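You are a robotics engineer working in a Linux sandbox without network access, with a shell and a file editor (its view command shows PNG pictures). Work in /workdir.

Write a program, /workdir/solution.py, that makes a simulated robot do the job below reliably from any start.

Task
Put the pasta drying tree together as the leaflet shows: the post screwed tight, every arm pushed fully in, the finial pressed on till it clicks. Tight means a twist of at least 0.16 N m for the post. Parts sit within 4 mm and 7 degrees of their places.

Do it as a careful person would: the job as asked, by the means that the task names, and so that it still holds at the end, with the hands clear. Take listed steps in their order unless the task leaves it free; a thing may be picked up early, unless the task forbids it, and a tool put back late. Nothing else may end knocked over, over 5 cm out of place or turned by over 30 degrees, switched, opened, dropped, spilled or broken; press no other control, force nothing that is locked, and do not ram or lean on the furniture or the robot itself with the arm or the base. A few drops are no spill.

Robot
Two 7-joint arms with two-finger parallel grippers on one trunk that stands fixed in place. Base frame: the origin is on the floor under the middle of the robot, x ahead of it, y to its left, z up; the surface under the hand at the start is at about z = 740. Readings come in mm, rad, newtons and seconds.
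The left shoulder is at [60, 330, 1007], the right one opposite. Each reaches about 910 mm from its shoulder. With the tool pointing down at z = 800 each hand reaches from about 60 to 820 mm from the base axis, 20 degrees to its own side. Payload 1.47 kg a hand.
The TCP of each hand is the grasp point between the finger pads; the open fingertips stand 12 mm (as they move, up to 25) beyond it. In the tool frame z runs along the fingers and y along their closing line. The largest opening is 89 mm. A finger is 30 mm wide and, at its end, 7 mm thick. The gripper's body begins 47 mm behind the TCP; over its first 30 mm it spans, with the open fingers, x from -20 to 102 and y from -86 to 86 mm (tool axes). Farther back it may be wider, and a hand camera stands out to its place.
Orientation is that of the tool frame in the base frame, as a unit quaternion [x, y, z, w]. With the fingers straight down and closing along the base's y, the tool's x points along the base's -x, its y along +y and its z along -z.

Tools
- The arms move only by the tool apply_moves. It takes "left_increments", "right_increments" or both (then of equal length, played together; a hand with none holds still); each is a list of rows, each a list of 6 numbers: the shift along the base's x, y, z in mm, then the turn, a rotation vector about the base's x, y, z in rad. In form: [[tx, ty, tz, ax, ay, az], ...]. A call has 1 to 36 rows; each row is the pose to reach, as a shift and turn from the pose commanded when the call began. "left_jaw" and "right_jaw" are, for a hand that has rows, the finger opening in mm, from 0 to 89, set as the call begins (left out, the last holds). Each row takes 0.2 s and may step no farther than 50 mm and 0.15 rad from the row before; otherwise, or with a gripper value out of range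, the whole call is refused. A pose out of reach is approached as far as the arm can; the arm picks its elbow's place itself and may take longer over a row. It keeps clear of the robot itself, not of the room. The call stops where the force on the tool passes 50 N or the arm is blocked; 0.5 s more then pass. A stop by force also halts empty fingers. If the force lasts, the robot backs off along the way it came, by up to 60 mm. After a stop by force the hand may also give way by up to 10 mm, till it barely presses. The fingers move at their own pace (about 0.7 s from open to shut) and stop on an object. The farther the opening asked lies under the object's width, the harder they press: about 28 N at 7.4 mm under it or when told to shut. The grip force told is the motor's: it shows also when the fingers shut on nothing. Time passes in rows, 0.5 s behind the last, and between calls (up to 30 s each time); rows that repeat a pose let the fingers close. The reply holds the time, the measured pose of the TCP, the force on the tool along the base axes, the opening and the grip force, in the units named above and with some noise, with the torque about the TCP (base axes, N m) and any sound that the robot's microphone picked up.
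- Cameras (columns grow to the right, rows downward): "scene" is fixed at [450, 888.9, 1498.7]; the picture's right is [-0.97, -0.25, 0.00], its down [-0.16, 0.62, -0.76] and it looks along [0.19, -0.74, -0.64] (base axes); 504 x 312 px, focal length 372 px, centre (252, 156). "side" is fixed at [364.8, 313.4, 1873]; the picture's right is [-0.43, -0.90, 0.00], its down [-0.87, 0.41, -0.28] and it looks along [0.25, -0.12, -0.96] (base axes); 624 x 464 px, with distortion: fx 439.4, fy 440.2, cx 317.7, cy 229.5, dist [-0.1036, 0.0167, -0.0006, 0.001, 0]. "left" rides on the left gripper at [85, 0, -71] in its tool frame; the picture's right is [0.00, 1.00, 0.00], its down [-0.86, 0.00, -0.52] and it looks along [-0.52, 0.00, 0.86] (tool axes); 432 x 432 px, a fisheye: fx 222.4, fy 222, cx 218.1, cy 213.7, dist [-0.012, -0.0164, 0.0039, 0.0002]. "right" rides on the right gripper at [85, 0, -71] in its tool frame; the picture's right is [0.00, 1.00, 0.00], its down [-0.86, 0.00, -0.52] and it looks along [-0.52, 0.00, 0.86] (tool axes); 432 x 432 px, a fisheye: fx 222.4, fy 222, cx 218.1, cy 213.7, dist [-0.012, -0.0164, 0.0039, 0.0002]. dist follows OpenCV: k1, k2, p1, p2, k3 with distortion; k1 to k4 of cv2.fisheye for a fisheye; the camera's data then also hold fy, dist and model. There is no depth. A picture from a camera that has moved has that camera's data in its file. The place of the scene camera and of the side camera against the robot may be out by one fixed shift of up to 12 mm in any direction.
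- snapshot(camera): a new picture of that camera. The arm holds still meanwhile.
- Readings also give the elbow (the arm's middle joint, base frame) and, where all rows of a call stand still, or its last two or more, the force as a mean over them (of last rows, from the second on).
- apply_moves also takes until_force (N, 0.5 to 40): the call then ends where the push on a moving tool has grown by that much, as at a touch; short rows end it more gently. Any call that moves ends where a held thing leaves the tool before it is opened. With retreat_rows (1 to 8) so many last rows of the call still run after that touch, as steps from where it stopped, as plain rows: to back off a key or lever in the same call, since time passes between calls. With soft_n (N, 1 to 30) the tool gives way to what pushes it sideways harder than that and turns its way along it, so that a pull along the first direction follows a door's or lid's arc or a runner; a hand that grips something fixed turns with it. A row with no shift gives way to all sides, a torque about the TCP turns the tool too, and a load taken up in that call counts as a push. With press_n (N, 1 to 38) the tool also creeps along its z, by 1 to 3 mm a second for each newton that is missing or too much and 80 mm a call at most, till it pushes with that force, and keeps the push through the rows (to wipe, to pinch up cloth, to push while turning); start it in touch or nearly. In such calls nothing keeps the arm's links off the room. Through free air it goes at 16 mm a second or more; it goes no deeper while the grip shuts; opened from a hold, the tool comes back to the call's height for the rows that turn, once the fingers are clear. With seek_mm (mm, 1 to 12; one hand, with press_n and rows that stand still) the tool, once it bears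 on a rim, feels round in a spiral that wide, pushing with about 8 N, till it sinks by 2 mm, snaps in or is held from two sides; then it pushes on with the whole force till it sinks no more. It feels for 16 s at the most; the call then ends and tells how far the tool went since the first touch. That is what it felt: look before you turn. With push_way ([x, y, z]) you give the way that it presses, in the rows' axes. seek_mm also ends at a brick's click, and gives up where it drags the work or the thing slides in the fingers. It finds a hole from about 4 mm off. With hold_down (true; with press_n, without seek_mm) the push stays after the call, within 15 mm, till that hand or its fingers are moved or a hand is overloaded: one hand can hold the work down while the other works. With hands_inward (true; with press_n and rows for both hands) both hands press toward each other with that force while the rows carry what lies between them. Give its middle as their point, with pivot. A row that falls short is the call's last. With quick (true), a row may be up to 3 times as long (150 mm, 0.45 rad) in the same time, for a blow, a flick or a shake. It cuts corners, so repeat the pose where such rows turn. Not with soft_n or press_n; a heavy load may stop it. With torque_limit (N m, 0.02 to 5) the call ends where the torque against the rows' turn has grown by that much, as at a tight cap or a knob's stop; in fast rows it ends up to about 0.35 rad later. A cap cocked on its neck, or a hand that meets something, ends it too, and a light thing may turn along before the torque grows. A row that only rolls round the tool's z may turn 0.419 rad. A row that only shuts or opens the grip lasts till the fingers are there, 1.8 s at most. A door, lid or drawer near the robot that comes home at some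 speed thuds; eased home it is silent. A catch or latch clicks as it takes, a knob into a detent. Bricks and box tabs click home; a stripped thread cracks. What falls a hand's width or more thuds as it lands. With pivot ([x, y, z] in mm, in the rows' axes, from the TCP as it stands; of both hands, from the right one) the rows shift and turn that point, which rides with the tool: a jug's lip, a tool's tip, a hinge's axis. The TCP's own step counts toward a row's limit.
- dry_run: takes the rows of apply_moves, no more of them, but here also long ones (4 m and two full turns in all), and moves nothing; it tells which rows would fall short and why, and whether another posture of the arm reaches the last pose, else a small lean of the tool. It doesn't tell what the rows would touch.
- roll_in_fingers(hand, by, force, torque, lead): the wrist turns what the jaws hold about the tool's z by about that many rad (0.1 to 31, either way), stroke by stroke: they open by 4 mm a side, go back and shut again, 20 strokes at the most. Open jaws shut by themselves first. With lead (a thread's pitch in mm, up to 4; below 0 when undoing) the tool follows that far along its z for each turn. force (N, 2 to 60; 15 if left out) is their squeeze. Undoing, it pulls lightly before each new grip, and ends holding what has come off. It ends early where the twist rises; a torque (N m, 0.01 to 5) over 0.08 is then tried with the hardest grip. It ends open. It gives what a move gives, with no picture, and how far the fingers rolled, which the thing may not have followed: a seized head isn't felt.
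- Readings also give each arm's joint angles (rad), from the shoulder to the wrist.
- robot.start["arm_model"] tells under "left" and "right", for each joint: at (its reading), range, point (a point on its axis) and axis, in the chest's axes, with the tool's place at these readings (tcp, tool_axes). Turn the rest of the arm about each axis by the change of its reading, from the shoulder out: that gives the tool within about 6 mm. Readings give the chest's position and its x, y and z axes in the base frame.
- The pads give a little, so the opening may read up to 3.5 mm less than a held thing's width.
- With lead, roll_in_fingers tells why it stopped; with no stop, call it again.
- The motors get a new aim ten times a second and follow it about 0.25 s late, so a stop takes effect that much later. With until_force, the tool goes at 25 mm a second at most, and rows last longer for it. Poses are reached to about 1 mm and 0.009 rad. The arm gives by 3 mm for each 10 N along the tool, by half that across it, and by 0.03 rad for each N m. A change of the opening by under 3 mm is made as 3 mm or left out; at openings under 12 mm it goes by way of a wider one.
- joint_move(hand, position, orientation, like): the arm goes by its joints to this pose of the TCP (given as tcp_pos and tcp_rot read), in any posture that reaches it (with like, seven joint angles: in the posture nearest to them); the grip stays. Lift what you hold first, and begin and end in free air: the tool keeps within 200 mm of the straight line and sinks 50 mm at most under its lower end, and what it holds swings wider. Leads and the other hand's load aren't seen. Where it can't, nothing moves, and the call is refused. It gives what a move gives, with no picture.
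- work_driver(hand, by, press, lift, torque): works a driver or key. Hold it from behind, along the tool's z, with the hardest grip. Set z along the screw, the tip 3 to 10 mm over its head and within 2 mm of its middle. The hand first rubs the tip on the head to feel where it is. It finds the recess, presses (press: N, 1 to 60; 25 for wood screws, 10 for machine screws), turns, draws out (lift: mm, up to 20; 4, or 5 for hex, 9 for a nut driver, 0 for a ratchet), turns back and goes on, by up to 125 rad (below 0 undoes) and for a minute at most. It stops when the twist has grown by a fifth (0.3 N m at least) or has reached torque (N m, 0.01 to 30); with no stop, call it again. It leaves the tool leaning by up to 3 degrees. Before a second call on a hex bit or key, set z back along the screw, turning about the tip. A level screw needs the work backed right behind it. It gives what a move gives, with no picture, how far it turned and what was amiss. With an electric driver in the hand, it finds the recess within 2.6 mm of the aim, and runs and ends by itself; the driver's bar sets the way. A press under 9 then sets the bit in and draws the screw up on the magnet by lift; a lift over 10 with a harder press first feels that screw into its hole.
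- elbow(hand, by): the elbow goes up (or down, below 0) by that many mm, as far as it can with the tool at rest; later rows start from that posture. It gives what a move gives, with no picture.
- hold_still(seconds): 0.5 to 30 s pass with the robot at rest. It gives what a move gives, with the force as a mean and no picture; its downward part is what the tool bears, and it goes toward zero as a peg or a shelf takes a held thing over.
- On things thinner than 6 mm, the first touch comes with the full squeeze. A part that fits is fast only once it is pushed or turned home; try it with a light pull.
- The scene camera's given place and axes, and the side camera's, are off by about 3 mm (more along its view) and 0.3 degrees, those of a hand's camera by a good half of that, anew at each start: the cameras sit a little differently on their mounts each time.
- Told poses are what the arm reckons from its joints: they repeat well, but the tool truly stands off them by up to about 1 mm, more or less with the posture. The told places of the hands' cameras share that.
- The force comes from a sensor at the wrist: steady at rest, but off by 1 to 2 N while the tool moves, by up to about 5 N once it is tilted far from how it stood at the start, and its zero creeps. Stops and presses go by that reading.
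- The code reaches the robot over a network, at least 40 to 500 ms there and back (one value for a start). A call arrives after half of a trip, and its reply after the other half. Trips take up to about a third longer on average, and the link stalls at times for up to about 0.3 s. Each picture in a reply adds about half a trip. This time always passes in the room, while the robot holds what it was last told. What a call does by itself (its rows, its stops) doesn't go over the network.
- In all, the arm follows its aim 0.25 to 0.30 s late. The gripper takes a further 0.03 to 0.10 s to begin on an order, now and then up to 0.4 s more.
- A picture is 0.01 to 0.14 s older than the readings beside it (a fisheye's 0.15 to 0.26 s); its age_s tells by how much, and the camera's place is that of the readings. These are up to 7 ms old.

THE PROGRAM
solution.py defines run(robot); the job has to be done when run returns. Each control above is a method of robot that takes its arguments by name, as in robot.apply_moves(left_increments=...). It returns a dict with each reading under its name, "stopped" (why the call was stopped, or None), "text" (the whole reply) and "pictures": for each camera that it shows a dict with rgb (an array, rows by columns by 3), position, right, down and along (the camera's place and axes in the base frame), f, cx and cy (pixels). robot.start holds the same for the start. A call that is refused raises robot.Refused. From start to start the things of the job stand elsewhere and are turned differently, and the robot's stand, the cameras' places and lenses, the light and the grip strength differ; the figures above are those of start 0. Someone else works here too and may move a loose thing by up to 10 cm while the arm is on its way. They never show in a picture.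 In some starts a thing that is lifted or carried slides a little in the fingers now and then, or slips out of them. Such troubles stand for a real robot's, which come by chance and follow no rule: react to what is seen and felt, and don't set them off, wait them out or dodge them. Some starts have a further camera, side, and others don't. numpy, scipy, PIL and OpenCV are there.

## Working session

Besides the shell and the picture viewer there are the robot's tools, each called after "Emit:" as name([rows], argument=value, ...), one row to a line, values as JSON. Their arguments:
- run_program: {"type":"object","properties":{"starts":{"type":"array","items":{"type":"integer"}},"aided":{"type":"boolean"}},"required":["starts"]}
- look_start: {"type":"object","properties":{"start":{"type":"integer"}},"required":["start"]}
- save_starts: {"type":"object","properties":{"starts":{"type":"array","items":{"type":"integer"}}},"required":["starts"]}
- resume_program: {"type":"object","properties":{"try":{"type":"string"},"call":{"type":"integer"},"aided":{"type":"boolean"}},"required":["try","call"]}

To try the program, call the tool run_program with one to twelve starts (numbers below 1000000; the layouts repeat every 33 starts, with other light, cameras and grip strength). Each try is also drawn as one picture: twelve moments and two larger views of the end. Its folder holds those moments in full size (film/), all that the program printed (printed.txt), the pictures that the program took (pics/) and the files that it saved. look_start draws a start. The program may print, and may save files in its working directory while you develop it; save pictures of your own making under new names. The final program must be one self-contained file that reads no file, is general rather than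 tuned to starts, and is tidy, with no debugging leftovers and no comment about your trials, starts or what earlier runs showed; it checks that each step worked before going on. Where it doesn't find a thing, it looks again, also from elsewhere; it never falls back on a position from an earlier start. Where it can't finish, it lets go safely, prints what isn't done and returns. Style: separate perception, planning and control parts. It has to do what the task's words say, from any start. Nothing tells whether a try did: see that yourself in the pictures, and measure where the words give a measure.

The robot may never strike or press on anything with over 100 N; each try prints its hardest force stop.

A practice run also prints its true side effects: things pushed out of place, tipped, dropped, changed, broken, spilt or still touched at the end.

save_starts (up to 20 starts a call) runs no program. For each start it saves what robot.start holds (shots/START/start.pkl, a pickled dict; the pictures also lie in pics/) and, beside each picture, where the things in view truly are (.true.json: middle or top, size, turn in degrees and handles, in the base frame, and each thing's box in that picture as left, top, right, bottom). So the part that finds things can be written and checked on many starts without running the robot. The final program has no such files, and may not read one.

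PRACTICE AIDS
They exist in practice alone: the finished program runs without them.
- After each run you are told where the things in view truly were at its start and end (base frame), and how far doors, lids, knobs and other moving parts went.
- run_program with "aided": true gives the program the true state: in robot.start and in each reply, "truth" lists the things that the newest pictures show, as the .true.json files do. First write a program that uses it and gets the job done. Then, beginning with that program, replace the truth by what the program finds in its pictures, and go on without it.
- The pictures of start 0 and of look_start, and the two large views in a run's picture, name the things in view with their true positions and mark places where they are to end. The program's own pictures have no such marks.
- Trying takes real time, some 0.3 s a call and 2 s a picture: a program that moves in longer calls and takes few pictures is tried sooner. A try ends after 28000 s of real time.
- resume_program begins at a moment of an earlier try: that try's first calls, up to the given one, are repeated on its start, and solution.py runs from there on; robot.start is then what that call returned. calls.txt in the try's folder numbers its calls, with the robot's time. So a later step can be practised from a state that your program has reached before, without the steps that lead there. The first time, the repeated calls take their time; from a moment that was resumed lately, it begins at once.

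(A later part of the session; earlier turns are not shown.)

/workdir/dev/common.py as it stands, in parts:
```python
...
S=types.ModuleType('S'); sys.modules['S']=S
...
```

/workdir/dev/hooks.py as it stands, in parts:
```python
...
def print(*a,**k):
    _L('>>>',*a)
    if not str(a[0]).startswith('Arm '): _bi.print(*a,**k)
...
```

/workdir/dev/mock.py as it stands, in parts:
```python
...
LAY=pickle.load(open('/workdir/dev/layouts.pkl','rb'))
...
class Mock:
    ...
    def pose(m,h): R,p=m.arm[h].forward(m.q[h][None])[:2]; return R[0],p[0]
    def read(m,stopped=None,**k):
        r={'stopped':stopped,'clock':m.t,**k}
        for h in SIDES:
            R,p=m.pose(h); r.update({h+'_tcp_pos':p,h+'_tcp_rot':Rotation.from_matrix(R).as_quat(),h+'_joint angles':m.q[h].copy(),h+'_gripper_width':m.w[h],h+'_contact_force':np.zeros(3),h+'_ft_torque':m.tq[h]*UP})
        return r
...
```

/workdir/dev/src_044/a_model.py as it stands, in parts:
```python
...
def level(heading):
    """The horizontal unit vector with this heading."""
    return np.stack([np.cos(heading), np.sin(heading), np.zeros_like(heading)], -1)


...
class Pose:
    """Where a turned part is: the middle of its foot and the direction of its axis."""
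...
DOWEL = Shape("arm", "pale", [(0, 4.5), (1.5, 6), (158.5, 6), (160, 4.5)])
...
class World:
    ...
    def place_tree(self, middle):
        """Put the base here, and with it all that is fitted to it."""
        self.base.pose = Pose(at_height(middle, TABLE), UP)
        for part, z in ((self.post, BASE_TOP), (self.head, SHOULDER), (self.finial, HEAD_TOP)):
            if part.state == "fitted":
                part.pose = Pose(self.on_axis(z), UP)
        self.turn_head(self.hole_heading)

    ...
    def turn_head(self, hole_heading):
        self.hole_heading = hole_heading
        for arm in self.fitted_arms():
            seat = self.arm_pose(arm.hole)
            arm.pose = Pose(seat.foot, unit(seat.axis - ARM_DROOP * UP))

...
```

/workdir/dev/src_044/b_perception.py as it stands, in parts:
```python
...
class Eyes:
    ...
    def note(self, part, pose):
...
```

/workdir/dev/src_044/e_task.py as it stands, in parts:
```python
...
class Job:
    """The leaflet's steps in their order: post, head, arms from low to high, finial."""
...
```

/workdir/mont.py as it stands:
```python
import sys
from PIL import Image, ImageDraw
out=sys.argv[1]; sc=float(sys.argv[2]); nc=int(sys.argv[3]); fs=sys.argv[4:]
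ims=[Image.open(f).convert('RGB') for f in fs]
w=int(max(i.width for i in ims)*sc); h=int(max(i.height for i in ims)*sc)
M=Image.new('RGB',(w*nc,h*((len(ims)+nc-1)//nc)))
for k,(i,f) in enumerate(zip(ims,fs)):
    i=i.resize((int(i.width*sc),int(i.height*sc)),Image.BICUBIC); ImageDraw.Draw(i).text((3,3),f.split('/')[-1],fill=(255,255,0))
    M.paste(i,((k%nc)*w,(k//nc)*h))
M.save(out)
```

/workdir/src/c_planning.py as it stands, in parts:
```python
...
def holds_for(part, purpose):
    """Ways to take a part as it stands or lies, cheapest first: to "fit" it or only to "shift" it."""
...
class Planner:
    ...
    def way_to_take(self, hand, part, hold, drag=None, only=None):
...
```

```bash
cd /workdir; cat src/d_control.py; ls runs/044_start120/pics | tr '\n' ' ' | cut -c1-900; ls runs/044_start120/film
```

```text
# =============================================================================
# Control
# =============================================================================

class Hand:
    """Moves one arm, and keeps track of what its gripper holds."""

    def __init__(self, robot, side, readings):
        self.robot, self.side, self.readings = robot, side, readings
        self.arm = Arm(robot.start, side)
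        self.other = None
        self.camera_place = CAMERA_IN_TOOL
        self.commanded = None       # rotation and position, while they are known
        self.width = None           # of what the jaws are shut on
        self.part = None            # that it carries
        self.in_hand = None         # that part's pose in the tool frame
        self.sags = False           # whether that part is an arm that may have swung down between the pads
        self.way_out = []           # tool poses that lead back to free air, the nearest last
        self.busy = False           # whether it works on the tree together with the other hand
        self.clicked = False
        rotation = pointing(0.0, CAMERA_TILT)
        position = np.array([390, 0.88 * self.arm.shoulder[1], TABLE + 510]) - rotation @ CAMERA_IN_TOOL
        self.lookout = self.arm.postures(rotation[None], position[None])[0][0, 0]

    def reading(self, name):
        return np.array(self.readings[f"{self.side}_{name}"], float)

    position = property(lambda self: self.reading("tcp_pos"))
    rotation = property(lambda self: Rotation.from_quat(self.reading("tcp_rot")).as_matrix())
    joints = property(lambda self: self.reading("joint angles"))
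    opening = property(lambda self: float(np.clip(self.reading("gripper_width"), 0, 89)))
    force = property(lambda self: self.reading("contact_force"))
    torque = property(lambda self: self.reading("ft_torque"))
    aim = property(lambda self: self.commanded or (self.rotation, self.position))
    stays = property(lambda self: self.busy or self.part is not None)
    parked = property(lambda self: np.abs(self.joints - self.lookout).max() < 0.25)
    held_pose = property(lambda self: self.in_hand.moved(self.rotation, self.position))

    def short_of(self, seat):
        """How far the held part still has to go along its axis to take this pose."""
        return (self.held_pose.foot - seat.foot) @ seat.axis

    def tool_balls(self):
        poses = [self.in_hand] if self.part else []
        poses += [pose.turned(-sag * Y, ARM_GRIP) for pose in poses for sag in (0.5, 1.0) if self.sags]
        return np.vstack([hand_balls(self.opening)] + [part_balls(self.part.shape, pose) for pose in poses])

    def balls(self, joints=None):
        return self.arm.balls((self.joints if joints is None else joints)[None], self.tool_balls())[0]

    def call(self, control, **arguments):
        try:
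            reply = getattr(self.robot, control)(**arguments)
        except self.robot.Refused as refusal:
            raise Refusal(f"the {self.side} arm refused: {refusal}") from refusal
        self.readings.update(reply)
        self.clicked |= any(sound in str(reply.get("heard")) for sound in ("snap", "click"))
        if self.part and self.opening < self.width - 4.5:
            part, self.part = self.part, None
            part.lose()
            raise Slip(part, self.held_pose.foot)
        return reply

    def picture(self):
        return self.call("snapshot", camera=self.side)["pictures"][self.side]

    def run(self, rows, jaw=None, **options):
        """Play rows, which count from the commanded pose; returns why they were stopped, or None."""
        rows, before, self.commanded = np.asarray(rows, float), self.commanded, None
        if jaw is not None:
            options[f"{self.side}_jaw"] = float(jaw)
        stopped = self.call("apply_moves", **{f"{self.side}_increments": rows.tolist()}, **options)["stopped"]
        if before and not stopped and length(before[1] + rows[-1, :3] - self.position) < 12:
            self.commanded = turn(rows[-1, 3:]) @ before[0], before[1] + rows[-1, :3]
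        elif before or stopped or rows.any():
            self.commanded = self.rotation, self.position
        return stopped

    def move(self, rotation, position, pace=0.7):
        """Go straight to a pose, starting and ending gently. After a press, the first go falls short."""
        for goes_left in (0,) if self.commanded else (2, 1, 0):
            step = np.append(position - self.aim[1], turn_vector(rotation @ self.aim[0].T))
            count = int(np.clip(np.ceil(1.5 * max(length(step[:3]) / 48, length(step[3:]) / 0.145) / pace), 1, 35))
            share = np.append(np.arange(1, count + 1) / count, 1)
            stopped = self.run(np.outer(share ** 2 * (3 - 2 * share), step))
            if stopped or not goes_left or length(position - self.position) < 3:
                break
            self.commanded = None
        if stopped or length(position - self.position) > 15:
            raise Setback(f"the {self.side} hand was held up ({stopped or 'out of reach'})")

    def advance(self, rotation, position):
        """Move, and remember the way back."""
        self.way_out.append(self.aim)
        self.move(rotation, position)

    def shift(self, vector):
        self.run([np.append(vector, np.zeros(3))])

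    def feel(self, goal, force, *slow):
        """Go toward a position until a touch, slowly in these ranges of the way left; tells whether it touched."""
        way = goal - self.aim[1]
        left = np.linspace(length(way), 0, 200)
        paces = np.full(len(left), 5.0)
        for low, high in slow:
            paces[(left >= low) & (left <= high)] = 1.0
        rows = np.cumsum(length(way) / len(left) / paces)
        count = int(np.clip(np.ceil(rows[-1]), 1, 35))
        shares = np.interp(np.linspace(0, rows[-1], count + 1)[1:], rows, np.linspace(0, 1, len(left)))
        return bool(self.run(np.outer(np.append(shares, 1), np.append(way, np.zeros(3))), until_force=force))

    def press(self, way, force, **options):
        """Push with this force. The commanded pose then lies deeper than the tool by an unknown amount."""
        if not self.run(np.zeros((5, 6)), press_n=force, push_way=list(map(float, way)), **options):
            self.commanded = None

    def roll(self, angle, step=0.4, **options):
        """Turn about the vertical through the TCP, with the tool pointing straight down."""
        count = int(np.clip(np.ceil(abs(angle) / step), 1, 35))
        rows = np.outer(np.append(np.arange(1, count + 1), count) * angle / count, np.append(np.zeros(3), UP))
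        return self.run(rows, **options) if abs(angle) > 0.005 else None

    def roll_room(self, direction):
        """How far the wrist can still roll counterclockwise (1) or clockwise (-1), seen from above."""
        wrist = self.joints[6]
        room = wrist - self.arm.low[6] if direction * self.arm.roll_sign > 0 else self.arm.high[6] - wrist
        return max(room - 0.12, 0.0)

    def set_jaw(self, opening):
        for _ in range(3):
            if abs(self.opening - opening) >= 4:
                self.run(np.zeros((1, 6)), opening)

    def grip(self, width, name):
        """Shut the jaws on a thing this wide."""
        self.width = width
        self.run(np.zeros((1, 6)), 0)
        for _ in range(3):
            if self.opening > width + 1.5:
                self.run(np.zeros((1, 6)), 0)
        if not width - 4 < self.opening < width + 2.5:
            raise Setback(f"the {self.side} hand did not get hold of the {name}")

    def release(self):
        width, self.width, self.part, self.sags = self.width, None, None, False
        if width is not None:
            self.set_jaw(min(max(width, self.opening) + 18, 89))
            if self.commanded:
                self.commanded = self.rotation, self.position       # the arm lets up as the jaws open

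    def withdraw(self):
        """Let go of anything that it does not carry, and go back to free air the way it came."""
        self.busy = False
        if not self.part:
            self.release()
        while self.way_out:
            self.move(*self.way_out.pop())

    def go_by_joints(self, joints, halvings=3):
        """Go to a posture; a move that the robot refuses as a whole is made in halves."""
        rotation, position = (value[0] for value in self.arm.forward(joints[None])[:2])
        self.commanded = None
        try:
            reply = self.call("joint_move", hand=self.side, position=position.tolist(), like=joints.tolist(),
                              orientation=Rotation.from_matrix(rotation).as_quat().tolist())
        except Refusal:
            if not halvings:
                raise
            self.go_by_joints((self.joints + joints) / 2, halvings - 1)
            return self.go_by_joints(joints, halvings - 1)
        if reply["stopped"]:
            raise Setback(f"the {self.side} arm was held up ({reply['stopped']})")
        self.commanded = rotation, position


000_left.json 000_left.png 000_right.json 000_right.png 000_scene.json 000_scene.png 000_side.json 000_side.png 004_left.json 004_left.png 005_right.json 005_right.png 010_left.json 010_left.png 029_left.json 029_left.png 032_left.json 032_left.png 041_left.json 041_left.png 045_left.json 045_left.png 047_left.json 047_left.png 057_left.json 057_left.png 060_left.json 060_left.png 071_right.json 071_right.png 142_left.json 142_left.png 152_left.json 152_left.png 153_right.json 153_right.png 154_scene.json 154_scene.png 155_side.json 155_side.png 157_left.json 157_left.png 160_right.json 160_right.png 163_left.json 163_left.png 167_right.json 167_right.png 170_left.json 170_left.png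 172_left.json 172_left.png 176_right.json 176_right.png 182_right.json 182_right.png 186_left.json 186_left.png 187_right.json 187_right.png 188_scene.json 188_scene.png 189_side.json 189_side.png 191_left.jso
00_0s.png
01_29s.png
02_52s.png
03_85s.png
04_114s.png
05_146s.png
06_187s.png
07_233s.png
08_292s.png
09_362s.png
10_440s.png
11_510s.png
```

```bash
cd /workdir; P=runs/044_start120/pics; python3 mont.py v/m120.png 1 3 $P/142_left.png $P/152_left.png $P/153_right.png $P/154_scene.png $P/155_side.png $P/157_left.png; P=runs/044_start119/pics; python3 mont.py v/m119.png 1 3 $P/240_right.png $P/252_left.png $P/253_right.png $P/257_left.png $P/270_right.png $P/288_right.png; sed -n 275,312p src/c_planning.py; sed -n 200,300p runs/044_start119/calls.txt | tr '\n' ';'; cat dev/replay.py; cat dev/mock.py
```

```text
        along, width = {POST: (102, 42), HEAD: (144, 42), FINIAL: (24, 32)}[shape]
        drop = 14 if shape is HEAD else 11
        holds = [Hold(along, width, width + 24, tilt, drop, cost=abs(tilt - 5) / 45)
                 for tilt in (0, 15, -15, 30, 45, -35, 58)]
    else:
        along, width = {POST: (55, 36), HEAD: (95, 42), FINIAL: (24, 32)}[shape]
        drops = (11,) if shape is FINIAL else (15, 10)
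        if purpose == "fit":
            holds = [Hold(along, width, width + 26, tilt, drop, -int(np.sign(tilt)),
                          cost=abs(tilt - 45) / 60 + (drops[0] - drop) / 8)
                     for tilt in (45, 32, 58, -22) for drop in drops]
        else:
            places = [(along, width, 0)] + [(end, 42, 3) for end in {POST: (10, 100), HEAD: (45, 125)}.get(shape, ())]
            tilts = (0, 25, 45, 60) + ((-22, -35) if shape is FINIAL else ())
            holds = [Hold(along, width, 86 if skew else width + 26, tilt, drop, sense, skew,
                          cost=cost + abs(tilt) / 60 + (drops[0] - drop) / 8 + 2 * abs(skew))
                     for along, width, cost in places for tilt in tilts for drop in drops
                     for sense in (1, -1) for skew in (0,) + SKEWS]
    return sorted(holds, key=lambda hold: hold.cost)


def way_back(rotations):
    """The direction in which a hand leaves a grasp: in the plane of its pads, between up and backward."""
    closing = rotations[..., 1]
    return unit(unit(UP - closing * closing[..., 2:]) - rotations[..., 2])


def tool_pose(in_hand, pose, closing):
    """The tool's rotation and position that give a held part this pose, its jaws along closing."""
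    rotation = frame(pose.axis, closing) @ frame(in_hand.axis, Y).T
    return rotation, pose.foot - rotation @ in_hand.foot


def pushed_arm():
    """The pose, in the tool frame, of an arm whose outer end the shut fingers push with their edge."""
    outward = pointing(0.0, np.pi / 4).T @ -X
    return Pose(np.array([FINGER_WIDTH / 2, 0, fingertip(0)]) - DOWEL.length * outward, outward)

200 341.0 s snapshot;201 343.4 s joint_move;202 344.4 s apply_moves;203 344.4 s snapshot;204 345.6 s apply_moves;205 349.4 s apply_moves;206 350.9 s apply_moves;207 351.9 s apply_moves;208 353.5 s apply_moves;209 354.7 s apply_moves;210 355.9 s apply_moves;211 357.1 s apply_moves;212 360.3 s joint_move;213 364.1 s joint_move;214 364.1 s snapshot;215 364.3 s snapshot;216 378.5 s joint_move;217 379.5 s apply_moves;218 380.5 s apply_moves;219 380.6 s snapshot;220 381.7 s apply_moves;221 385.5 s apply_moves;222 386.5 s apply_moves;223 387.6 s apply_moves;224 389.0 s apply_moves;225 391.6 s joint_move;226 394.8 s joint_move;227 396.0 s apply_moves;228 396.0 s snapshot;229 397.1 s apply_moves;230 399.8 s apply_moves;231 399.8 s snapshot;232 400.9 s apply_moves;233 402.1 s apply_moves;234 403.7 s apply_moves;235 405.6 s apply_moves;236 406.6 s apply_moves;237 407.6 s apply_moves;238 409.2 s apply_moves;239 410.0 s apply_moves;240 412.0 s apply_moves;241 413.4 s apply_moves;242 413.5 s snapshot;243 416.2 s apply_moves;244 418.0 s apply_moves;245 419.2 s apply_moves;246 422.5 s joint_move;247 422.5 s snapshot;248 422.6 s snapshot;249 426.6 s joint_move;250 428.4 s joint_move;251 429.4 s apply_moves;252 434.7 s apply_moves;253 435.7 s apply_moves;254 436.7 s apply_moves;255 437.7 s apply_moves;256 444.2 s joint_move;257 445.8 s joint_move;258 449.6 s joint_move;259 450.8 s apply_moves;260 451.8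 s apply_moves;261 451.8 s snapshot;262 453.0 s apply_moves;263 456.8 s apply_moves;264 457.8 s apply_moves;265 458.9 s apply_moves;266 460.3 s apply_moves;267 463.1 s joint_move;268 466.2 s joint_move;269 467.4 s apply_moves;270 467.5 s snapshot;271 468.6 s apply_moves;272 471.2 s apply_moves;273 471.2 s snapshot;274 472.4 s apply_moves;275 473.6 s apply_moves;276 475.4 s apply_moves;277 479.2 s apply_moves;278 480.2 s apply_moves;279 482.4 s apply_moves;280 484.0 s apply_moves;281 484.8 s apply_moves;282 486.8 s apply_moves;283 488.2 s apply_moves;284 488.3 s snapshot;285 489.4 s apply_moves;286 492.5 s apply_moves;287 493.5 s apply_moves;288 493.6 s snapshot;289 494.7 s apply_moves;290 500.2 s apply_moves;291 501.9 s apply_moves;292 503.9 s apply_moves;293 505.1 s apply_moves;294 506.1 s apply_moves;295 507.9 s apply_moves;296 508.0 s snapshot;297 509.2 s apply_moves;298 510.4 s apply_moves;299 517.0 s joint_move;300 519.3 s joint_move;# python3 replay.py RUN n1 n2 ... : replays with the run's own solution.py and draws the fits made after those calls
import sys,types,cv2,numpy as np
from common import overlay,sheet
run=sys.argv[1]; want=[int(a) for a in sys.argv[2:] if a.isdigit()]; opt=dict(a.split('=') for a in sys.argv[2:] if '=' in a)
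src=open(f'/workdir/runs/{run}/solution.py').read().split('exec(compile(open("/workdir/dev/hooks.py")')[0]
M=types.ModuleType('M'); sys.modules['M']=M; exec(compile(src,'sol','exec'),M.__dict__); exec(compile(open('/workdir/dev/hooks.py').read(),'hooks','exec'),M.__dict__)
M._T['logfile']='/tmp/replay.log'; ims=[]; keep=[]
def show(n,views,shape,pose,r):
    if n in want and (shape.name==opt.get('shape',shape.name)) and not M._quiet[0]:
        v=views[0]; rgb=M._T['pic']['rgb']*(0.45+0.55*v.clear[...,None]); keep.append((n,v,shape,pose,r))
        ims.append(overlay(rgb,v,[(shape,r[0],(0,255,0)),(shape,pose,(255,0,255))],int(opt.get('size',200)),int(opt.get('sc',2)),at=r[0].point(float(opt['at'])) if 'at' in opt else None))
M._T['show']=show
job=None
try:
    job=M.Job(M._Rec(None,run,max(want))); job.work()
except SystemExit as e: print(e)
if ims: sheet(ims,int(opt.get('nc',4)))
from common import *
LAY=pickle.load(open('/workdir/dev/layouts.pkl','rb'))
class Refused(Exception): pass
class O:
    def __init__(s,sh,pose): s.shape,s.pose,s.on,s.by=sh,pose,None,None
class Mock:
    Refused=Refused
    def __init__(m,s,log=False,move=None,drop=None):
        d=start(s); m.d=d; L=LAY[s%33]; m.L=L; m.log=log; m.t=0; m.n=0; m.npic=0; m.warn={}; m.rng=np.random.default_rng(s); m.move=move; m.drop=drop; m.grips=0
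        m.obj=[O(NAMES[n],Pose(f,a)) for n,f,a,y in L['obj']]; g=lambda sh:[o for o in m.obj if o.shape is sh][0]
        m.base,m.post,m.head,m.fin=g(BASE),g(POST),g(HEAD),g(FINIAL); m.yaw=np.radians([y for n,f,a,y in L['obj'] if 'head' in n][0]+180); m.screw=0
        m.arm={h:Arm(d,h) for h in SIDES}; m.q={h:np.array(d[h+'_joint angles'],float) for h in SIDES}; m.w={h:88.7 for h in SIDES}; m.has={h:None for h in SIDES}; m.tq={h:0 for h in SIDES}; m.braced=False; m.snap=False; m.snapn=12 if s%3 else 20; m.creep=(); m.fall=m.far=None
        m.cam={}
        for h in SIDES:
            P=d['pictures'][h]; R,p=tool(d,h); m.cam[h]=(np.array([P[k] for k in('right','down','along')])@R,R.T@(np.array(P['position'])-p))
        m.rests=[o.pose for o in m.obj if o.shape is DOWEL]
        m.start={**d,**m.read(),'pictures':{c:m.render(c) for c in('left','right')}|{c:None for c in('scene','side')}}
    def pose(m,h): R,p=m.arm[h].forward(m.q[h][None])[:2]; return R[0],p[0]
    def read(m,stopped=None,**k):
        r={'stopped':stopped,'clock':m.t,**k}
        for h in SIDES:
            R,p=m.pose(h); r.update({h+'_tcp_pos':p,h+'_tcp_rot':Rotation.from_matrix(R).as_quat(),h+'_joint angles':m.q[h].copy(),h+'_gripper_width':m.w[h],h+'_contact_force':np.zeros(3),h+'_ft_torque':m.tq[h]*UP})
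        return r
    def render(m,c):
        P=dict(m.d['pictures'][c])
        if c in SIDES:
            R,p=m.pose(c); A=m.cam[c][0]@R.T; P.update(right=A[0],down=A[1],along=A[2],position=p+R@m.cam[c][1])
        H,W=P['rgb'].shape[:2]; P['rgb']=np.full((H,W,3),(90,115,85),np.uint8); v=View(P); u=(np.stack(np.meshgrid(np.arange(W),np.arange(H)),-1)-v.centre)/v.focal; r=length(u)+1e-9
        ray=(np.dstack([u*(np.sin(r*(1+.012*r*r+.012*r**4))/r)[...,None],np.cos(r*(1+.012*r*r+.012*r**4))]) if v.fisheye else np.dstack([u,np.ones((H,W))]))@v.axes
        t=(TABLE-v.position[2])/np.minimum(ray[...,2],-1e-3); G=v.position+ray*t[...,None]; fr,wall,sl=m.L['edges']
        im=P['rgb'].copy(); im[(G[...,0]<fr)|(abs(G[...,1])>820)]=(60,45,45); im[G[...,0]>wall]=(190,185,170)
        polys=[]
        def add(cloud,col,bias=0):
            if ((cloud-v.position)@v.axes[2]).max()>0: polys.append((length(cloud.mean(0)-v.position)+bias,v.project(v.outline(cloud)),col))
        if m.L['leaf']:
            e,hd=m.L['leaf']; s=level(hd+np.pi/2)*210; up=LEAFLET_LEAN*level(hd)+265*UP
            add(np.array([e+a*s+b*up for a in np.linspace(-1,1,9) for b in np.linspace(0,1,9)]),(225,222,205),2000)
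        for o in m.obj:
            for cl in (FITTED_DOWEL if o.shape is DOWEL and o.on else o.shape).clouds(o.pose): add(cl,(90,50,30) if o.shape is HEAD else (200,155,95),900 if o.shape is BASE else 0)
        hd=m.head.pose; dh=min(length(cl.mean(0)-v.position) for cl in HEAD.clouds(hd)[:1])
        if m.head.on:
            for z,a in zip(HOLE_HEIGHTS,HOLE_ANGLES+m.yaw):
                ar=np.linspace(0,6.28,24); M,N=head_surface(hd,a+np.arcsin(6.5*np.cos(ar)/21),z+6.5*np.sin(ar))
                if (unit(v.position-M)*N).sum(-1).min()>0: polys.append((dh-0.1,v.project(M),(25,15,10)))
        for h in SIDES:
            R,p=m.pose(h); tip,i=fingertip(m.w[h]),m.w[h]/2+.35
            for sg in(1,-1): add(np.array(list(itertools.product((-15,15),(sg*i,sg*(i+7)),(tip-40,tip))))@R.T+p,(22,22,22),-30)
        for _,pl,col in sorted(polys,key=lambda x:-x[0]): cv2.fillPoly(im,[np.round(pl*16).astype(np.int32)],col,cv2.LINE_8,4)
        P['rgb']=np.clip(cv2.GaussianBlur(im,(0,0),0.8)+m.rng.normal(0,2,im.shape),0,255).astype(np.uint8); return P
    def snapshot(m,camera):
        m.npic+=1; P=m.render(camera); m.lastpic=P; return m.read(pictures={camera:P})
    def w_(m,k,v=None):
        if k not in m.warn: m.warn[k]=(m.n,v); m.log and print('   WARN',k,v)
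    def tree(m):
        c=m.base.pose.foot
        if m.post.on: m.post.pose=Pose(at_height(c,BASE_TOP+max(0,5-m.screw/6.283*1.25)),UP)
        if m.head.on: m.head.pose=Pose(at_height(c,SHOULDER),UP)
        if m.fin.on: m.fin.pose=Pose(at_height(c,HEAD_TOP),UP)
        for o in m.obj:
            if o.shape is DOWEL and o.on:
                u=level(m.yaw+HOLE_ANGLES[o.on-1]); o.pose=Pose(at_height(c,SHOULDER+HOLE_HEIGHTS[o.on-1])+u*o.r,unit(u-0.033*UP))
    def setq(m,h,q):
        R0,p0=m.pose(h); m.q[h]=q; R,p=m.pose(h); o=m.has[h]; a=turn_vector(R@R0.T)[2]
        if (q<m.arm[h].low-0.15).any() or (q>m.arm[h].high+0.15).any(): m.w_('joint limit '+h,q)
        if o is m.base: o.pose=o.pose.shifted((p-p0)*(1,1,0))
        elif o is m.post and o.on: m.screw=min(m.screw-a,8*np.pi); m.tq[h]=m.tq[h] if abs(a)<0.003 else 0.4 if m.screw>=8*np.pi-1e-3 and m.braced and a<0 else 0
        elif o is m.head and o.on: m.yaw+=a
        elif o and o.shape is DOWEL and o.on: o.r=max(ARM_START,o.r+(p-p0)@o.pose.axis)
        elif o: o.pose=o.by.moved(R,p)
        m.tree()
        if m.move and o is None:
            t=m.move[0](m)
            if length(t.pose.point(t.shape.length/2)-p)<m.move[1]:
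                for _ in range(200):
                    c=t.pose.shifted(level(m.rng.uniform(0,6.3))*m.rng.uniform(40,100)); B=part_balls(t.shape,c) if t.shape is not BASE else np.array([[*c.point(13),95]])
                    if c.foot[0]>m.L['edges'][0]+60 and all(so.gap(B).min()>10 for x in m.obj if x is not t for so in Part(x.shape,x.pose).solids(0)): t.pose=c; break
                m.move=None
        if m.drop and o and not o.on and m.grips==m.drop and p[2]>m.zg+60 and o is not m.base:
            c=o.pose.point(o.shape.length/2); u=level(m.rng.uniform(0,6.3))
            for k in range(200):
                q_=Pose(at_height(c+m.rng.normal(0,10+k,3),TABLE+o.shape.radius)-u*o.shape.length/2,u)
                if q_.foot[0]>m.L['edges'][0]+60 and all(so.gap(part_balls(o.shape,q_)).min()>8 for x in m.obj if x is not o for so in Part(x.shape,x.pose).solids(0)) and all(length(r.point(80)-q_.point(o.shape.length/2))>130 for r in m.rests): break
            o.pose=q_.shifted((m.far-q_.foot)*(1,1,0)) if m.far else q_; m.has[h]=None; m.w[h]=0; m.drop=None
        B=m.arm[h].balls(q[None],hand_balls(m.w[h]))[0]; ot='left' if h=='right' else 'right'; B2=m.arm[ot].balls(m.q[ot][None],hand_balls(m.w[ot]))[0]
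        g=(cdist(B[:,:3],B2[:,:3])-B[:,3:]-B2[:,3]).min()
        if g<5: m.w_('arm-arm',round(g))
        if (B[:,2]-B[:,3]).min()<TABLE-.5: m.w_('table')
        Bh=part_balls(o.shape,o.pose)-(0,0,0,0.25*o.shape.radius) if o and not o.on and o is not m.base else None
        for x in m.obj:
            if x is m.has[h] or length(x.pose.foot-p)>600: continue
            so=Part(x.shape,x.pose).solids(0); g=min(s.gap(B).min() for s in so)
            if g<-1.5 and not (m.w[h]<5 and x.on and x.shape in (DOWEL,FINIAL) and g>-4): m.w_(f'{h} hits {x.shape.name}',round(g))
            if Bh is not None and not(x.on or x is m.base) and min(s.gap(Bh).min() for s in so)<-1: m.w_(f'held {o.shape.name} hits {x.shape.name}')
    def tip(m,o): return min((o.pose,o.pose.reversed(160)),key=lambda q:length((q.foot-m.base.pose.foot)[:2]))
    def contact(m,h):
        o=m.has[h]; R,p=m.pose(h); c=m.base.pose.foot
        if o is None:
            if m.w[h]>5: return False
            f=p+R@(-15,0,25); f2=p+R@(0,0,25)
            if length((f-c)[:2])<89 and f[2]<=BASE_TOP: m.braced=True; return True
            if m.fin.on and length((f2-c)[:2])<10: return f2[2]<=HEAD_TOP+36
            e=p+R@(15,0,25)
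            for x in m.obj:
                if x.shape is DOWEL and x.on:
                    d=e-x.pose.point(160)
                    if length(d)<5 and d@x.pose.axis<0: x.r=max(ARM_START,x.r+d@x.pose.axis); m.tree(); m.w_('pushed %d'%x.on,round(length(d),1)); return x.r<=ARM_START
            return bool(m.post.on) and length((f2-c)[:2])<10 and f2[2]<=m.post.pose.foot[2]+134
        if o.shape is DOWEL and m.head.on and o.pose.foot[2]>880:
            q=m.tip(o); d=q.foot-c; r=d@unit(q.axis*(1,1,0))
            if r>21: return False
            k=np.argmin(abs(q.foot[2]-SHOULDER-HOLE_HEIGHTS)); u=level(m.yaw+HOLE_ANGLES[k]); e=np.hypot(q.foot[2]-SHOULDER-HOLE_HEIGHTS[k],np.cross(u,d)[2])
            if r>19: m.err=e
            if e>2 and not o.on: m.w_(f'rim {k}',round(e,1)); return True
            return r<=ARM_START
        for t,z,dp,tol in((m.post,771,7,1.5),(m.head,SHOULDER,24,3),(m.fin,HEAD_TOP+1,9,0.7)):
            e=length((o.pose.foot-c)[:2])
            if o is t and e<20:
                if e>tol and o.pose.foot[2]<=z+dp: m.w_('rim '+o.shape.name,round(e,1)); return True
                return o.pose.foot[2]<=z
        return np.vstack(o.shape.clouds(o.pose))[:,2].min()<=(754 if o.shape is DOWEL else TABLE)
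    def jaw(m,h,w):
        R,p=m.pose(h); o=m.has[h]; c=m.base.pose.foot
        if w>m.w[h]:
            m.w[h]=w; m.has[h]=None; m.tq[h]=0
            if o and not o.on and o is not m.base:
                if o.shape is DOWEL and o.pose.foot[2]>880:
                    q=m.tip(o); o.on=1+int(np.argmin(abs(q.foot[2]-SHOULDER-HOLE_HEIGHTS))); o.r=(q.foot-c)@q.axis
                    if m.fall and m.fall[1]==o.on:
                        x=[x for x in m.obj if x.shape is DOWEL and x.on==m.fall[0]][0]; m.fall=None; x.on=None
                        for k in range(900):
                            u=level(m.rng.uniform(0,6.3)); q_=Pose(at_height(c+m.rng.normal(0,90+k/5,3),TABLE+6)-u*80,u)
                            if min(q_.foot[0],q_.point(160)[0])>m.L['edges'][0]+30 and all(so.gap(part_balls(DOWEL,q_)).min()>8 for y in m.obj if y is not x for so in Part(y.shape,y.pose).solids(0)) and all(length(r.point(80)-q_.point(80))>130 for r in m.rests): break
                        x.pose=q_; m.w_('fell',q_.point(80).round())
                elif length((o.pose.foot-c)[:2])<4: o.on=1
                else:
                    low=np.vstack(o.shape.clouds(o.pose))[:,2].min()-(754 if o.shape is DOWEL else TABLE)
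                    if low>1.5: m.w_('dropped '+o.shape.name,low)
                m.tree()
            return
        if o: return
        for x in m.obj:
            al=np.arange(0,38 if x is m.base else x.shape.length,1.); Q=x.pose.seen_from(R,p); P=Q.point(al); rad=np.where(al>26,4.,0) if x is m.base else x.shape.radius_at(al)
            ok=(abs(P[:,0])<15)&(P[:,2]<fingertip(2*rad.max()))&(P[:,2]>-20)&(abs(P[:,1])+rad<m.w[h]/2+.5)&(rad>0)
            if ok.any() and 2*rad[ok].max()>w:
                i=np.flatnonzero(ok)[ok.sum()//2]; m.w[h]=2*rad[ok].max()-.4; m.has[h]=x
                if not x.on and x is not m.base: a=unit(Q.axis*(1,0,1)); x.by=Pose(P[i]*(1,0,1)-al[i]*a,a); x.pose=x.by.moved(R,p); m.grips+=1; m.zg=p[2]
                return
        m.w[h]=w
    def apply_moves(m,**k):
        h='left' if 'left_increments' in k else 'right'; rows=np.array(k[h+'_increments']); m.n+=1; m.t+=0.6+.2*len(rows); R0,p0=m.pose(h); stopped=None; ex={}
        st=np.diff(np.vstack([np.zeros(6),rows]),axis=0); roll=not rows[:,:5].any()
        if len(rows)>36 or length(st[:,:3]).max()>50 or length(st[:,3:]).max()>(0.419 if roll else 0.15): raise Refused('row too long')
        if h+'_jaw' in k: m.jaw(h,k[h+'_jaw'])
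        if m.has[h] is None and not k.get('hold_down') and m.w[h]<5: m.braced=False
        if 'seek_mm' in k: o=m.has[h]; rows=np.array([[*(m.base.pose.foot-o.pose.foot)[:2],-z,0,0,0] for z in np.arange(0,30,.5)])
        elif 'press_n' in k:
            rows=np.array([[*(np.array(k['push_way'])*z),0,0,0] for z in np.arange(0,30,.5)])
            if (m.fin.on or m.has[h] is m.fin) and k['press_n']>m.snapn and k['push_way'][2]<-.9:
                ex['heard']='snap'; m.snap=True
                for x in m.obj:
                    if x.shape is DOWEL and x.on in m.creep: x.r+=4
                m.tree()
        elif 'until_force' in k: rows=np.outer(np.linspace(0,1,int(length(rows[-1,:3])/(0.6 if m.has[h] or m.w[h]<5 else 8))+2)[1:],rows[-1])
        for r in rows if rows.any() else ():
            q,ok=m.arm[h].solve(m.q[h][None],(turn(r[3:])@R0)[None],(p0+r[:3])[None],1)
            for _ in range(6):
                R,p=m.arm[h].forward(q)[:2]
                if length(p[0]-p0-r[:3])<0.05: break
                q=m.arm[h].solve(q,(turn(r[3:])@R0)[None],(p0+r[:3]+(p0+r[:3]-p[0])/(length(p0+r[:3]-p[0])+1e-9)*1.6*0)[None],2)[0] if length(p[0]-p0-r[:3])>1.6 else m.fine(h,q,turn(r[3:])@R0,p0+r[:3])
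            m.setq(h,q[0])
            if ('until_force' in k or 'press_n' in k) and m.contact(h): stopped='force' if 'until_force' in k else None; break
            if 'torque_limit' in k and m.tq[h]: stopped='torque'; break
        if m.log: print(m.n,h,'move',len(rows),m.pose(h)[1],round(m.w[h],1),{a:b for a,b in k.items() if 'incr' not in a},stopped)
        return m.read(stopped,**ex)
    def fine(m,h,q,R,p):
        r,x,P,A=m.arm[h].forward(q); e=np.r_[(p-x[0])/300,turn_vector(R@r[0].T)]; J=np.hstack([np.cross(A[0],x[0]-P[0])/300,A[0]]).T
        return q+np.linalg.lstsq(J,e,rcond=1e-3)[0]
    def joint_move(m,hand,position,orientation,like):
        m.n+=1; q0=m.q[hand]; q1=np.array(like); m.t+=.6+abs(q1-q0).max()/.8
        for q in np.linspace(q0,q1,int(abs(q1-q0).max()*12)+2)[1:]: m.setq(hand,q)
        if m.log: print(m.n,hand,'joint',np.array(position),q1)
        return m.read()
    def ok(m): return m.post.on and m.screw>=8*np.pi and m.head.on and m.snap and sorted(o.on or 0 for o in m.obj if o.shape is DOWEL)==list(range(1,9)) and max(o.r for o in m.obj if o.shape is DOWEL)<ARM_START+2
if __name__=='__main__':
    import io,contextlib,traceback
    log='-v' in sys.argv; opt=dict(a.split('=') for a in sys.argv[1:] if '=' in a)
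    for s in [int(a) for a in sys.argv[1:] if a.isdigit()]:
        mv=(lambda m:getattr(m,opt['move']),130) if 'move' in opt else None
        m=Mock(s,log,mv,int(opt.get('drop',0))); t0=time.time(); out=io.StringIO(); m.creep=eval(opt.get('creep','()')); m.fall=eval(opt.get('fall','None')); m.far=eval(opt.get('far','None'))
        try:
            with contextlib.redirect_stdout(sys.stdout if log else out): S.run(m)
        except Exception: traceback.print_exc()
        msgs=[l for l in out.getvalue().split('\n') if l and not l.startswith(('Arm ','The '))]
        print(s,'OK' if m.ok() else 'FAIL',f'sim {m.t:.0f}s calls {m.n} pics {m.npic} cpu {time.time()-t0:.0f}s grips {m.grips}',m.warn,list(dict.fromkeys(msgs)),flush=True)
```

View /workdir/v/m120.png

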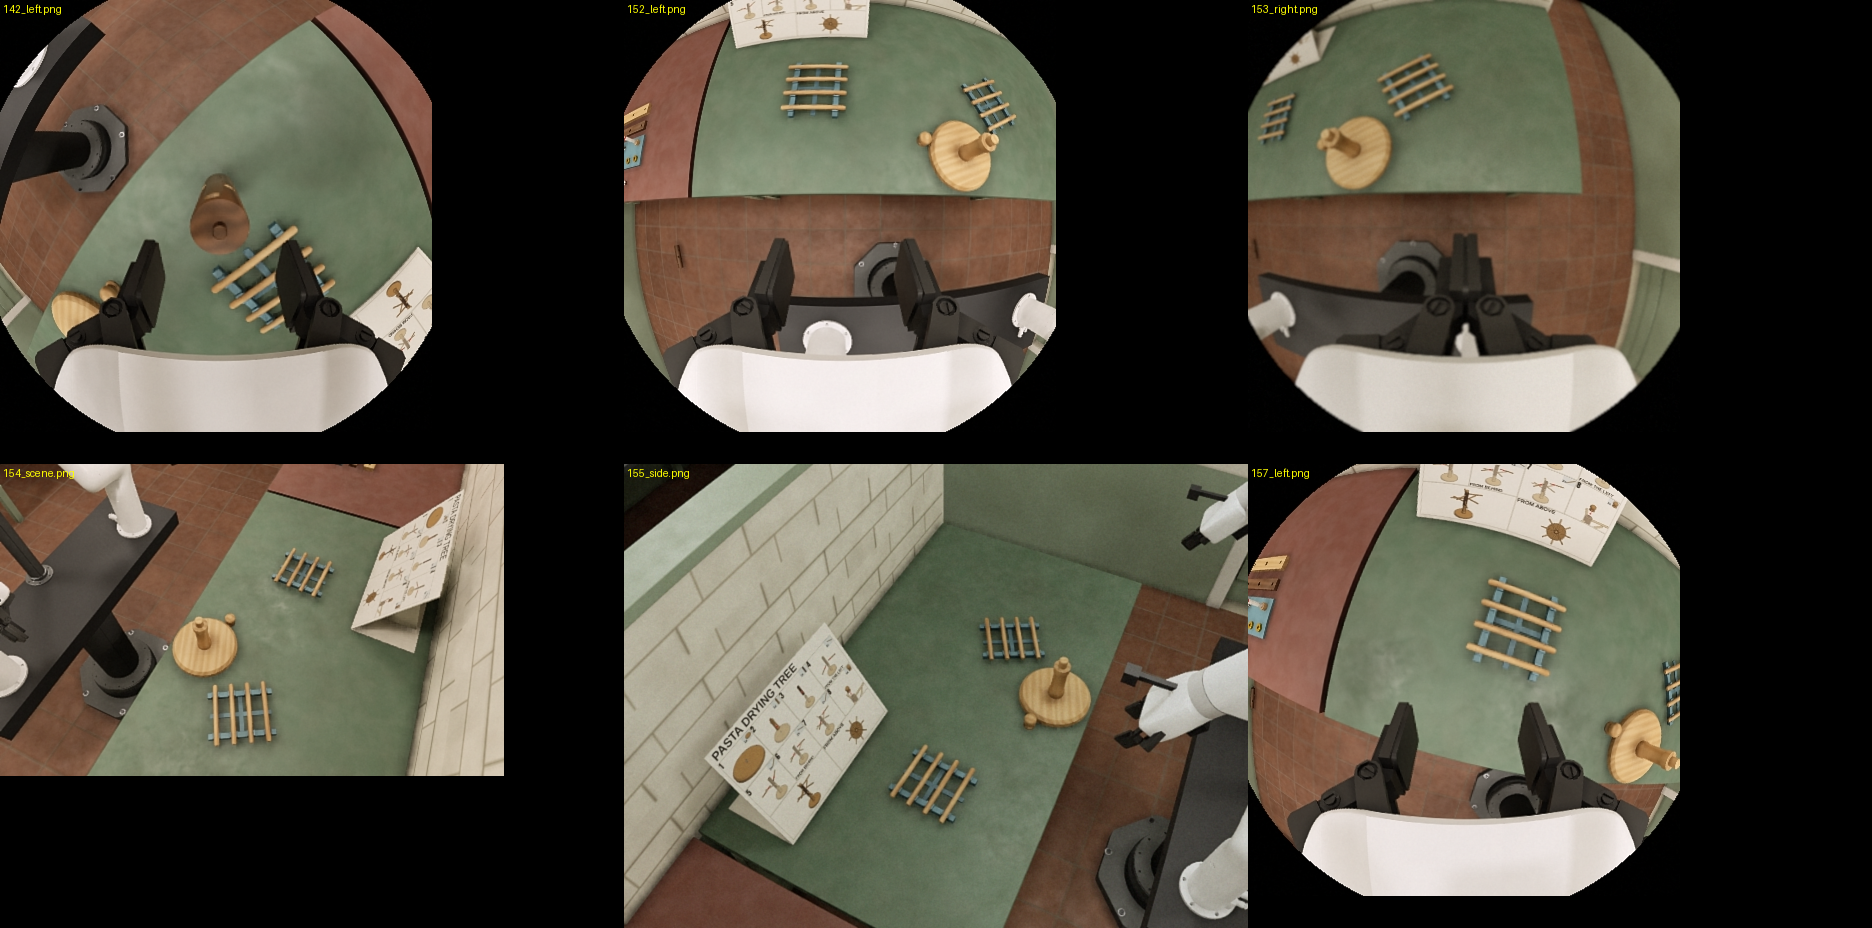

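View /workdir/v/m119.png

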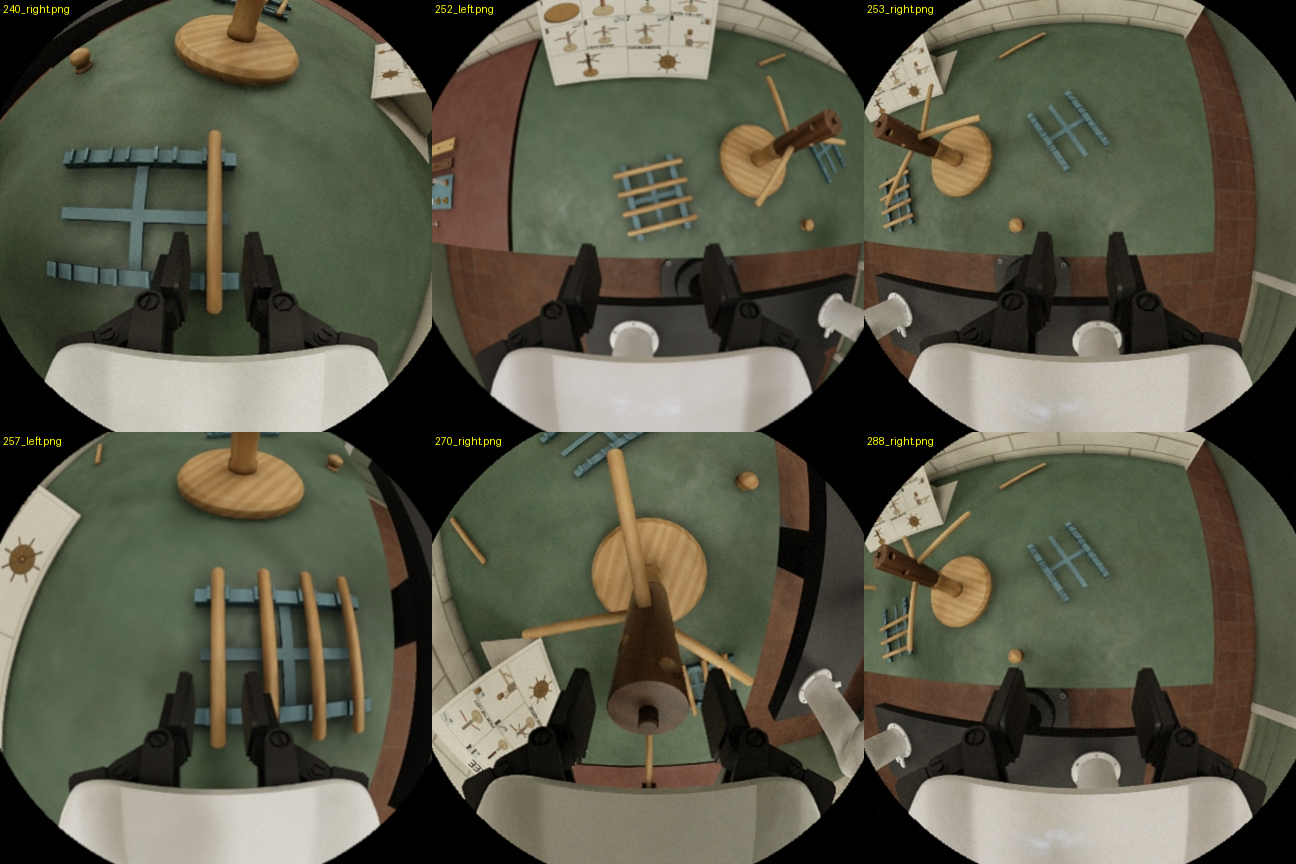

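```bash
cd /workdir/dev; cat common.py | head -40; cat > t_far.py <<'E'
from common import *
from mock import Mock,LAY
def setup(s,fitted,base=None,hh=0.2):
    m=Mock(s); job=S.Job(m); w=job.world; L=m.L
    w.front,w.wall,w.slope=L['edges']; w.leaflet=L['leaf']
    w.post.state=w.head.state='fitted'; w.place_tree(np.array([*base,740.]) if base else m.base.pose.foot); w.finial.pose=m.fin.pose
    D=[o for o in m.obj if o.shape is DOWEL]
    for a,o in zip(w.arms,D): job.eyes.note(a,o.pose)
    for k in range(fitted): w.arms[k].state,w.arms[k].hole='fitted',k
    w.turn_head(hh)
    for h in job.hands: m.q[h.side]=h.lookout.copy()
    job.hands[0].readings.update(m.read())
    return m,job,w
if __name__=='__main__':
  for fitted in (7,3,0):
    m,job,w=setup(119,fitted,hh=np.radians(12)); print(w.front,w.wall,w.leaflet)
    a=w.arms[7]; ax=level(np.radians(-55)); a.pose=Pose(np.array([897,-111,746.])-80*ax,ax); a.astray=True
    t=time.time()
    ok=[(h.side,hold) for hold in holds_for(a,'shift') for h in job.hands if job.planner.way_to_take(h,a,hold)]
    print(fitted,len(ok),ok[:3],time.time()-t)
E
python3 t_far.py; cd ..; python3 mont.py v/m119b.png 1.4 3 runs/044_start119/pics/282_left.png runs/044_start119/pics/287_left.png runs/044_start119/pics/312_left.png
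```

```text
import os,sys,json,pickle,glob,time
import numpy as np
from PIL import Image
np.set_printoptions(precision=2,suppress=True,linewidth=200)
import types
S=types.ModuleType('S'); sys.modules['S']=S
for f in sorted(glob.glob('/workdir/src/[a-e]_*.py')): exec(compile(open(f).read(),f,'exec'),S.__dict__)
globals().update({k:v for k,v in S.__dict__.items() if not k.startswith('__')})
def start(s): return pickle.load(open(f'/workdir/shots/{s}/start.pkl','rb'))
def things(s):
    T={}
    for f in sorted(glob.glob(f'/workdir/shots/{s}/pics/*.true.json')):
        for t in json.load(open(f))['things']: T[(t['name'],tuple(t['centre']))]=t
    return list(T.values())
def tool(d,h): return Rotation.from_quat(d[h+'_tcp_rot']).as_matrix(),np.array(d[h+'_tcp_pos'],float)
def pic(f):
    f=f.replace('.png',''); p=json.load(open(f+'.json')); p['rgb']=np.array(Image.open(f+'.png').convert('RGB')); return p
NAMES={'round tree base':BASE,'post':POST,'drilled head':HEAD,'ball finial':FINIAL,'dowel arm':DOWEL}
def tpose(t):
    sh=NAMES[t['name']]; c=np.array(t['centre'],float)
    if t['tilt']<10 and sh is not DOWEL: return Pose(at_height(c,t['foot_top_z'][0]),UP)
    a=level(np.radians(t['yaw'])); return Pose(c-a*sh.length/2,a)
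def overlay(rgb,v,items,size=120,sc=3,gain=1.3,at=None):
    im=cv2.resize(np.clip(rgb*gain,0,255).astype(np.uint8),None,fx=sc,fy=sc,interpolation=cv2.INTER_CUBIC)
    for (shp,q,col) in items:
        P,N=v.contour(shp.clouds(q))
        for u in v.project(P): cv2.circle(im,tuple(((u+.5)*sc-.5).round().astype(int).tolist()),1,col,-1)
    if size is None: return im
    shp,q,_=items[0]; c=(v.project(q.point(shp.length/2) if at is None else at)*sc).astype(int); h=size*sc//2
    im=np.pad(im,((h,h),(h,h),(0,0))); c=np.clip(c,0,[im.shape[1]-2*h,im.shape[0]-2*h]); return im[c[1]:c[1]+2*h,c[0]:c[0]+2*h]
def sheet(ims,nc,out='/workdir/v/m.png'):
    h=max(i.shape[0] for i in ims); w=max(i.shape[1] for i in ims); M=np.zeros((h*((len(ims)+nc-1)//nc),w*nc,3),np.uint8)
    for k,i in enumerate(ims): M[k//nc*h:k//nc*h+i.shape[0],k%nc*w:k%nc*w+i.shape[1]]=i
    Image.fromarray(M).save(out)
def handview(d,h,P=None):
    P=P or d['pictures'][h]; R,p=tool(d,h); e=find_camera_place([(P,R,p,88.7)])
    v=View(P); v.position=p+R@e; v.hide_balls(place_balls(np.vstack([finger_balls(88.7),BODY_BALLS]),R,p)); return vTraceback (most recent call last):
  File "/workdir/dev/t_far.py", line 16, in <module>
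    m,job,w=setup(119,fitted,hh=np.radians(12)); print(w.front,w.wall,w.leaflet)
            ~~~~~^^^^^^^^^^^^^^^^^^^^^^^^^^^^^^
  File "/workdir/dev/t_far.py", line 4, in setup
    m=Mock(s); job=S.Job(m); w=job.world; L=m.L
  File "/workdir/dev/mock.py", line 9, in __init__
    d=start(s); m.d=d; L=LAY[s%33]; m.L=L; m.log=log; m.t=0; m.n=0; m.npic=0; m.warn={}; m.rng=np.random.default_rng(s); m.move=move; m.drop=drop; m.grips=0
  File "/workdir/dev/common.py", line 9, in start
    def start(s): return pickle.load(open(f'/workdir/shots/{s}/start.pkl','rb'))
                                     ~~~~^^^^^^^^^^^^^^^^^^^^^^^^^^^^^^^^^^^^^^
FileNotFoundError: [Errno 2] No such file or directory: '/workdir/shots/119/start.pkl'
```

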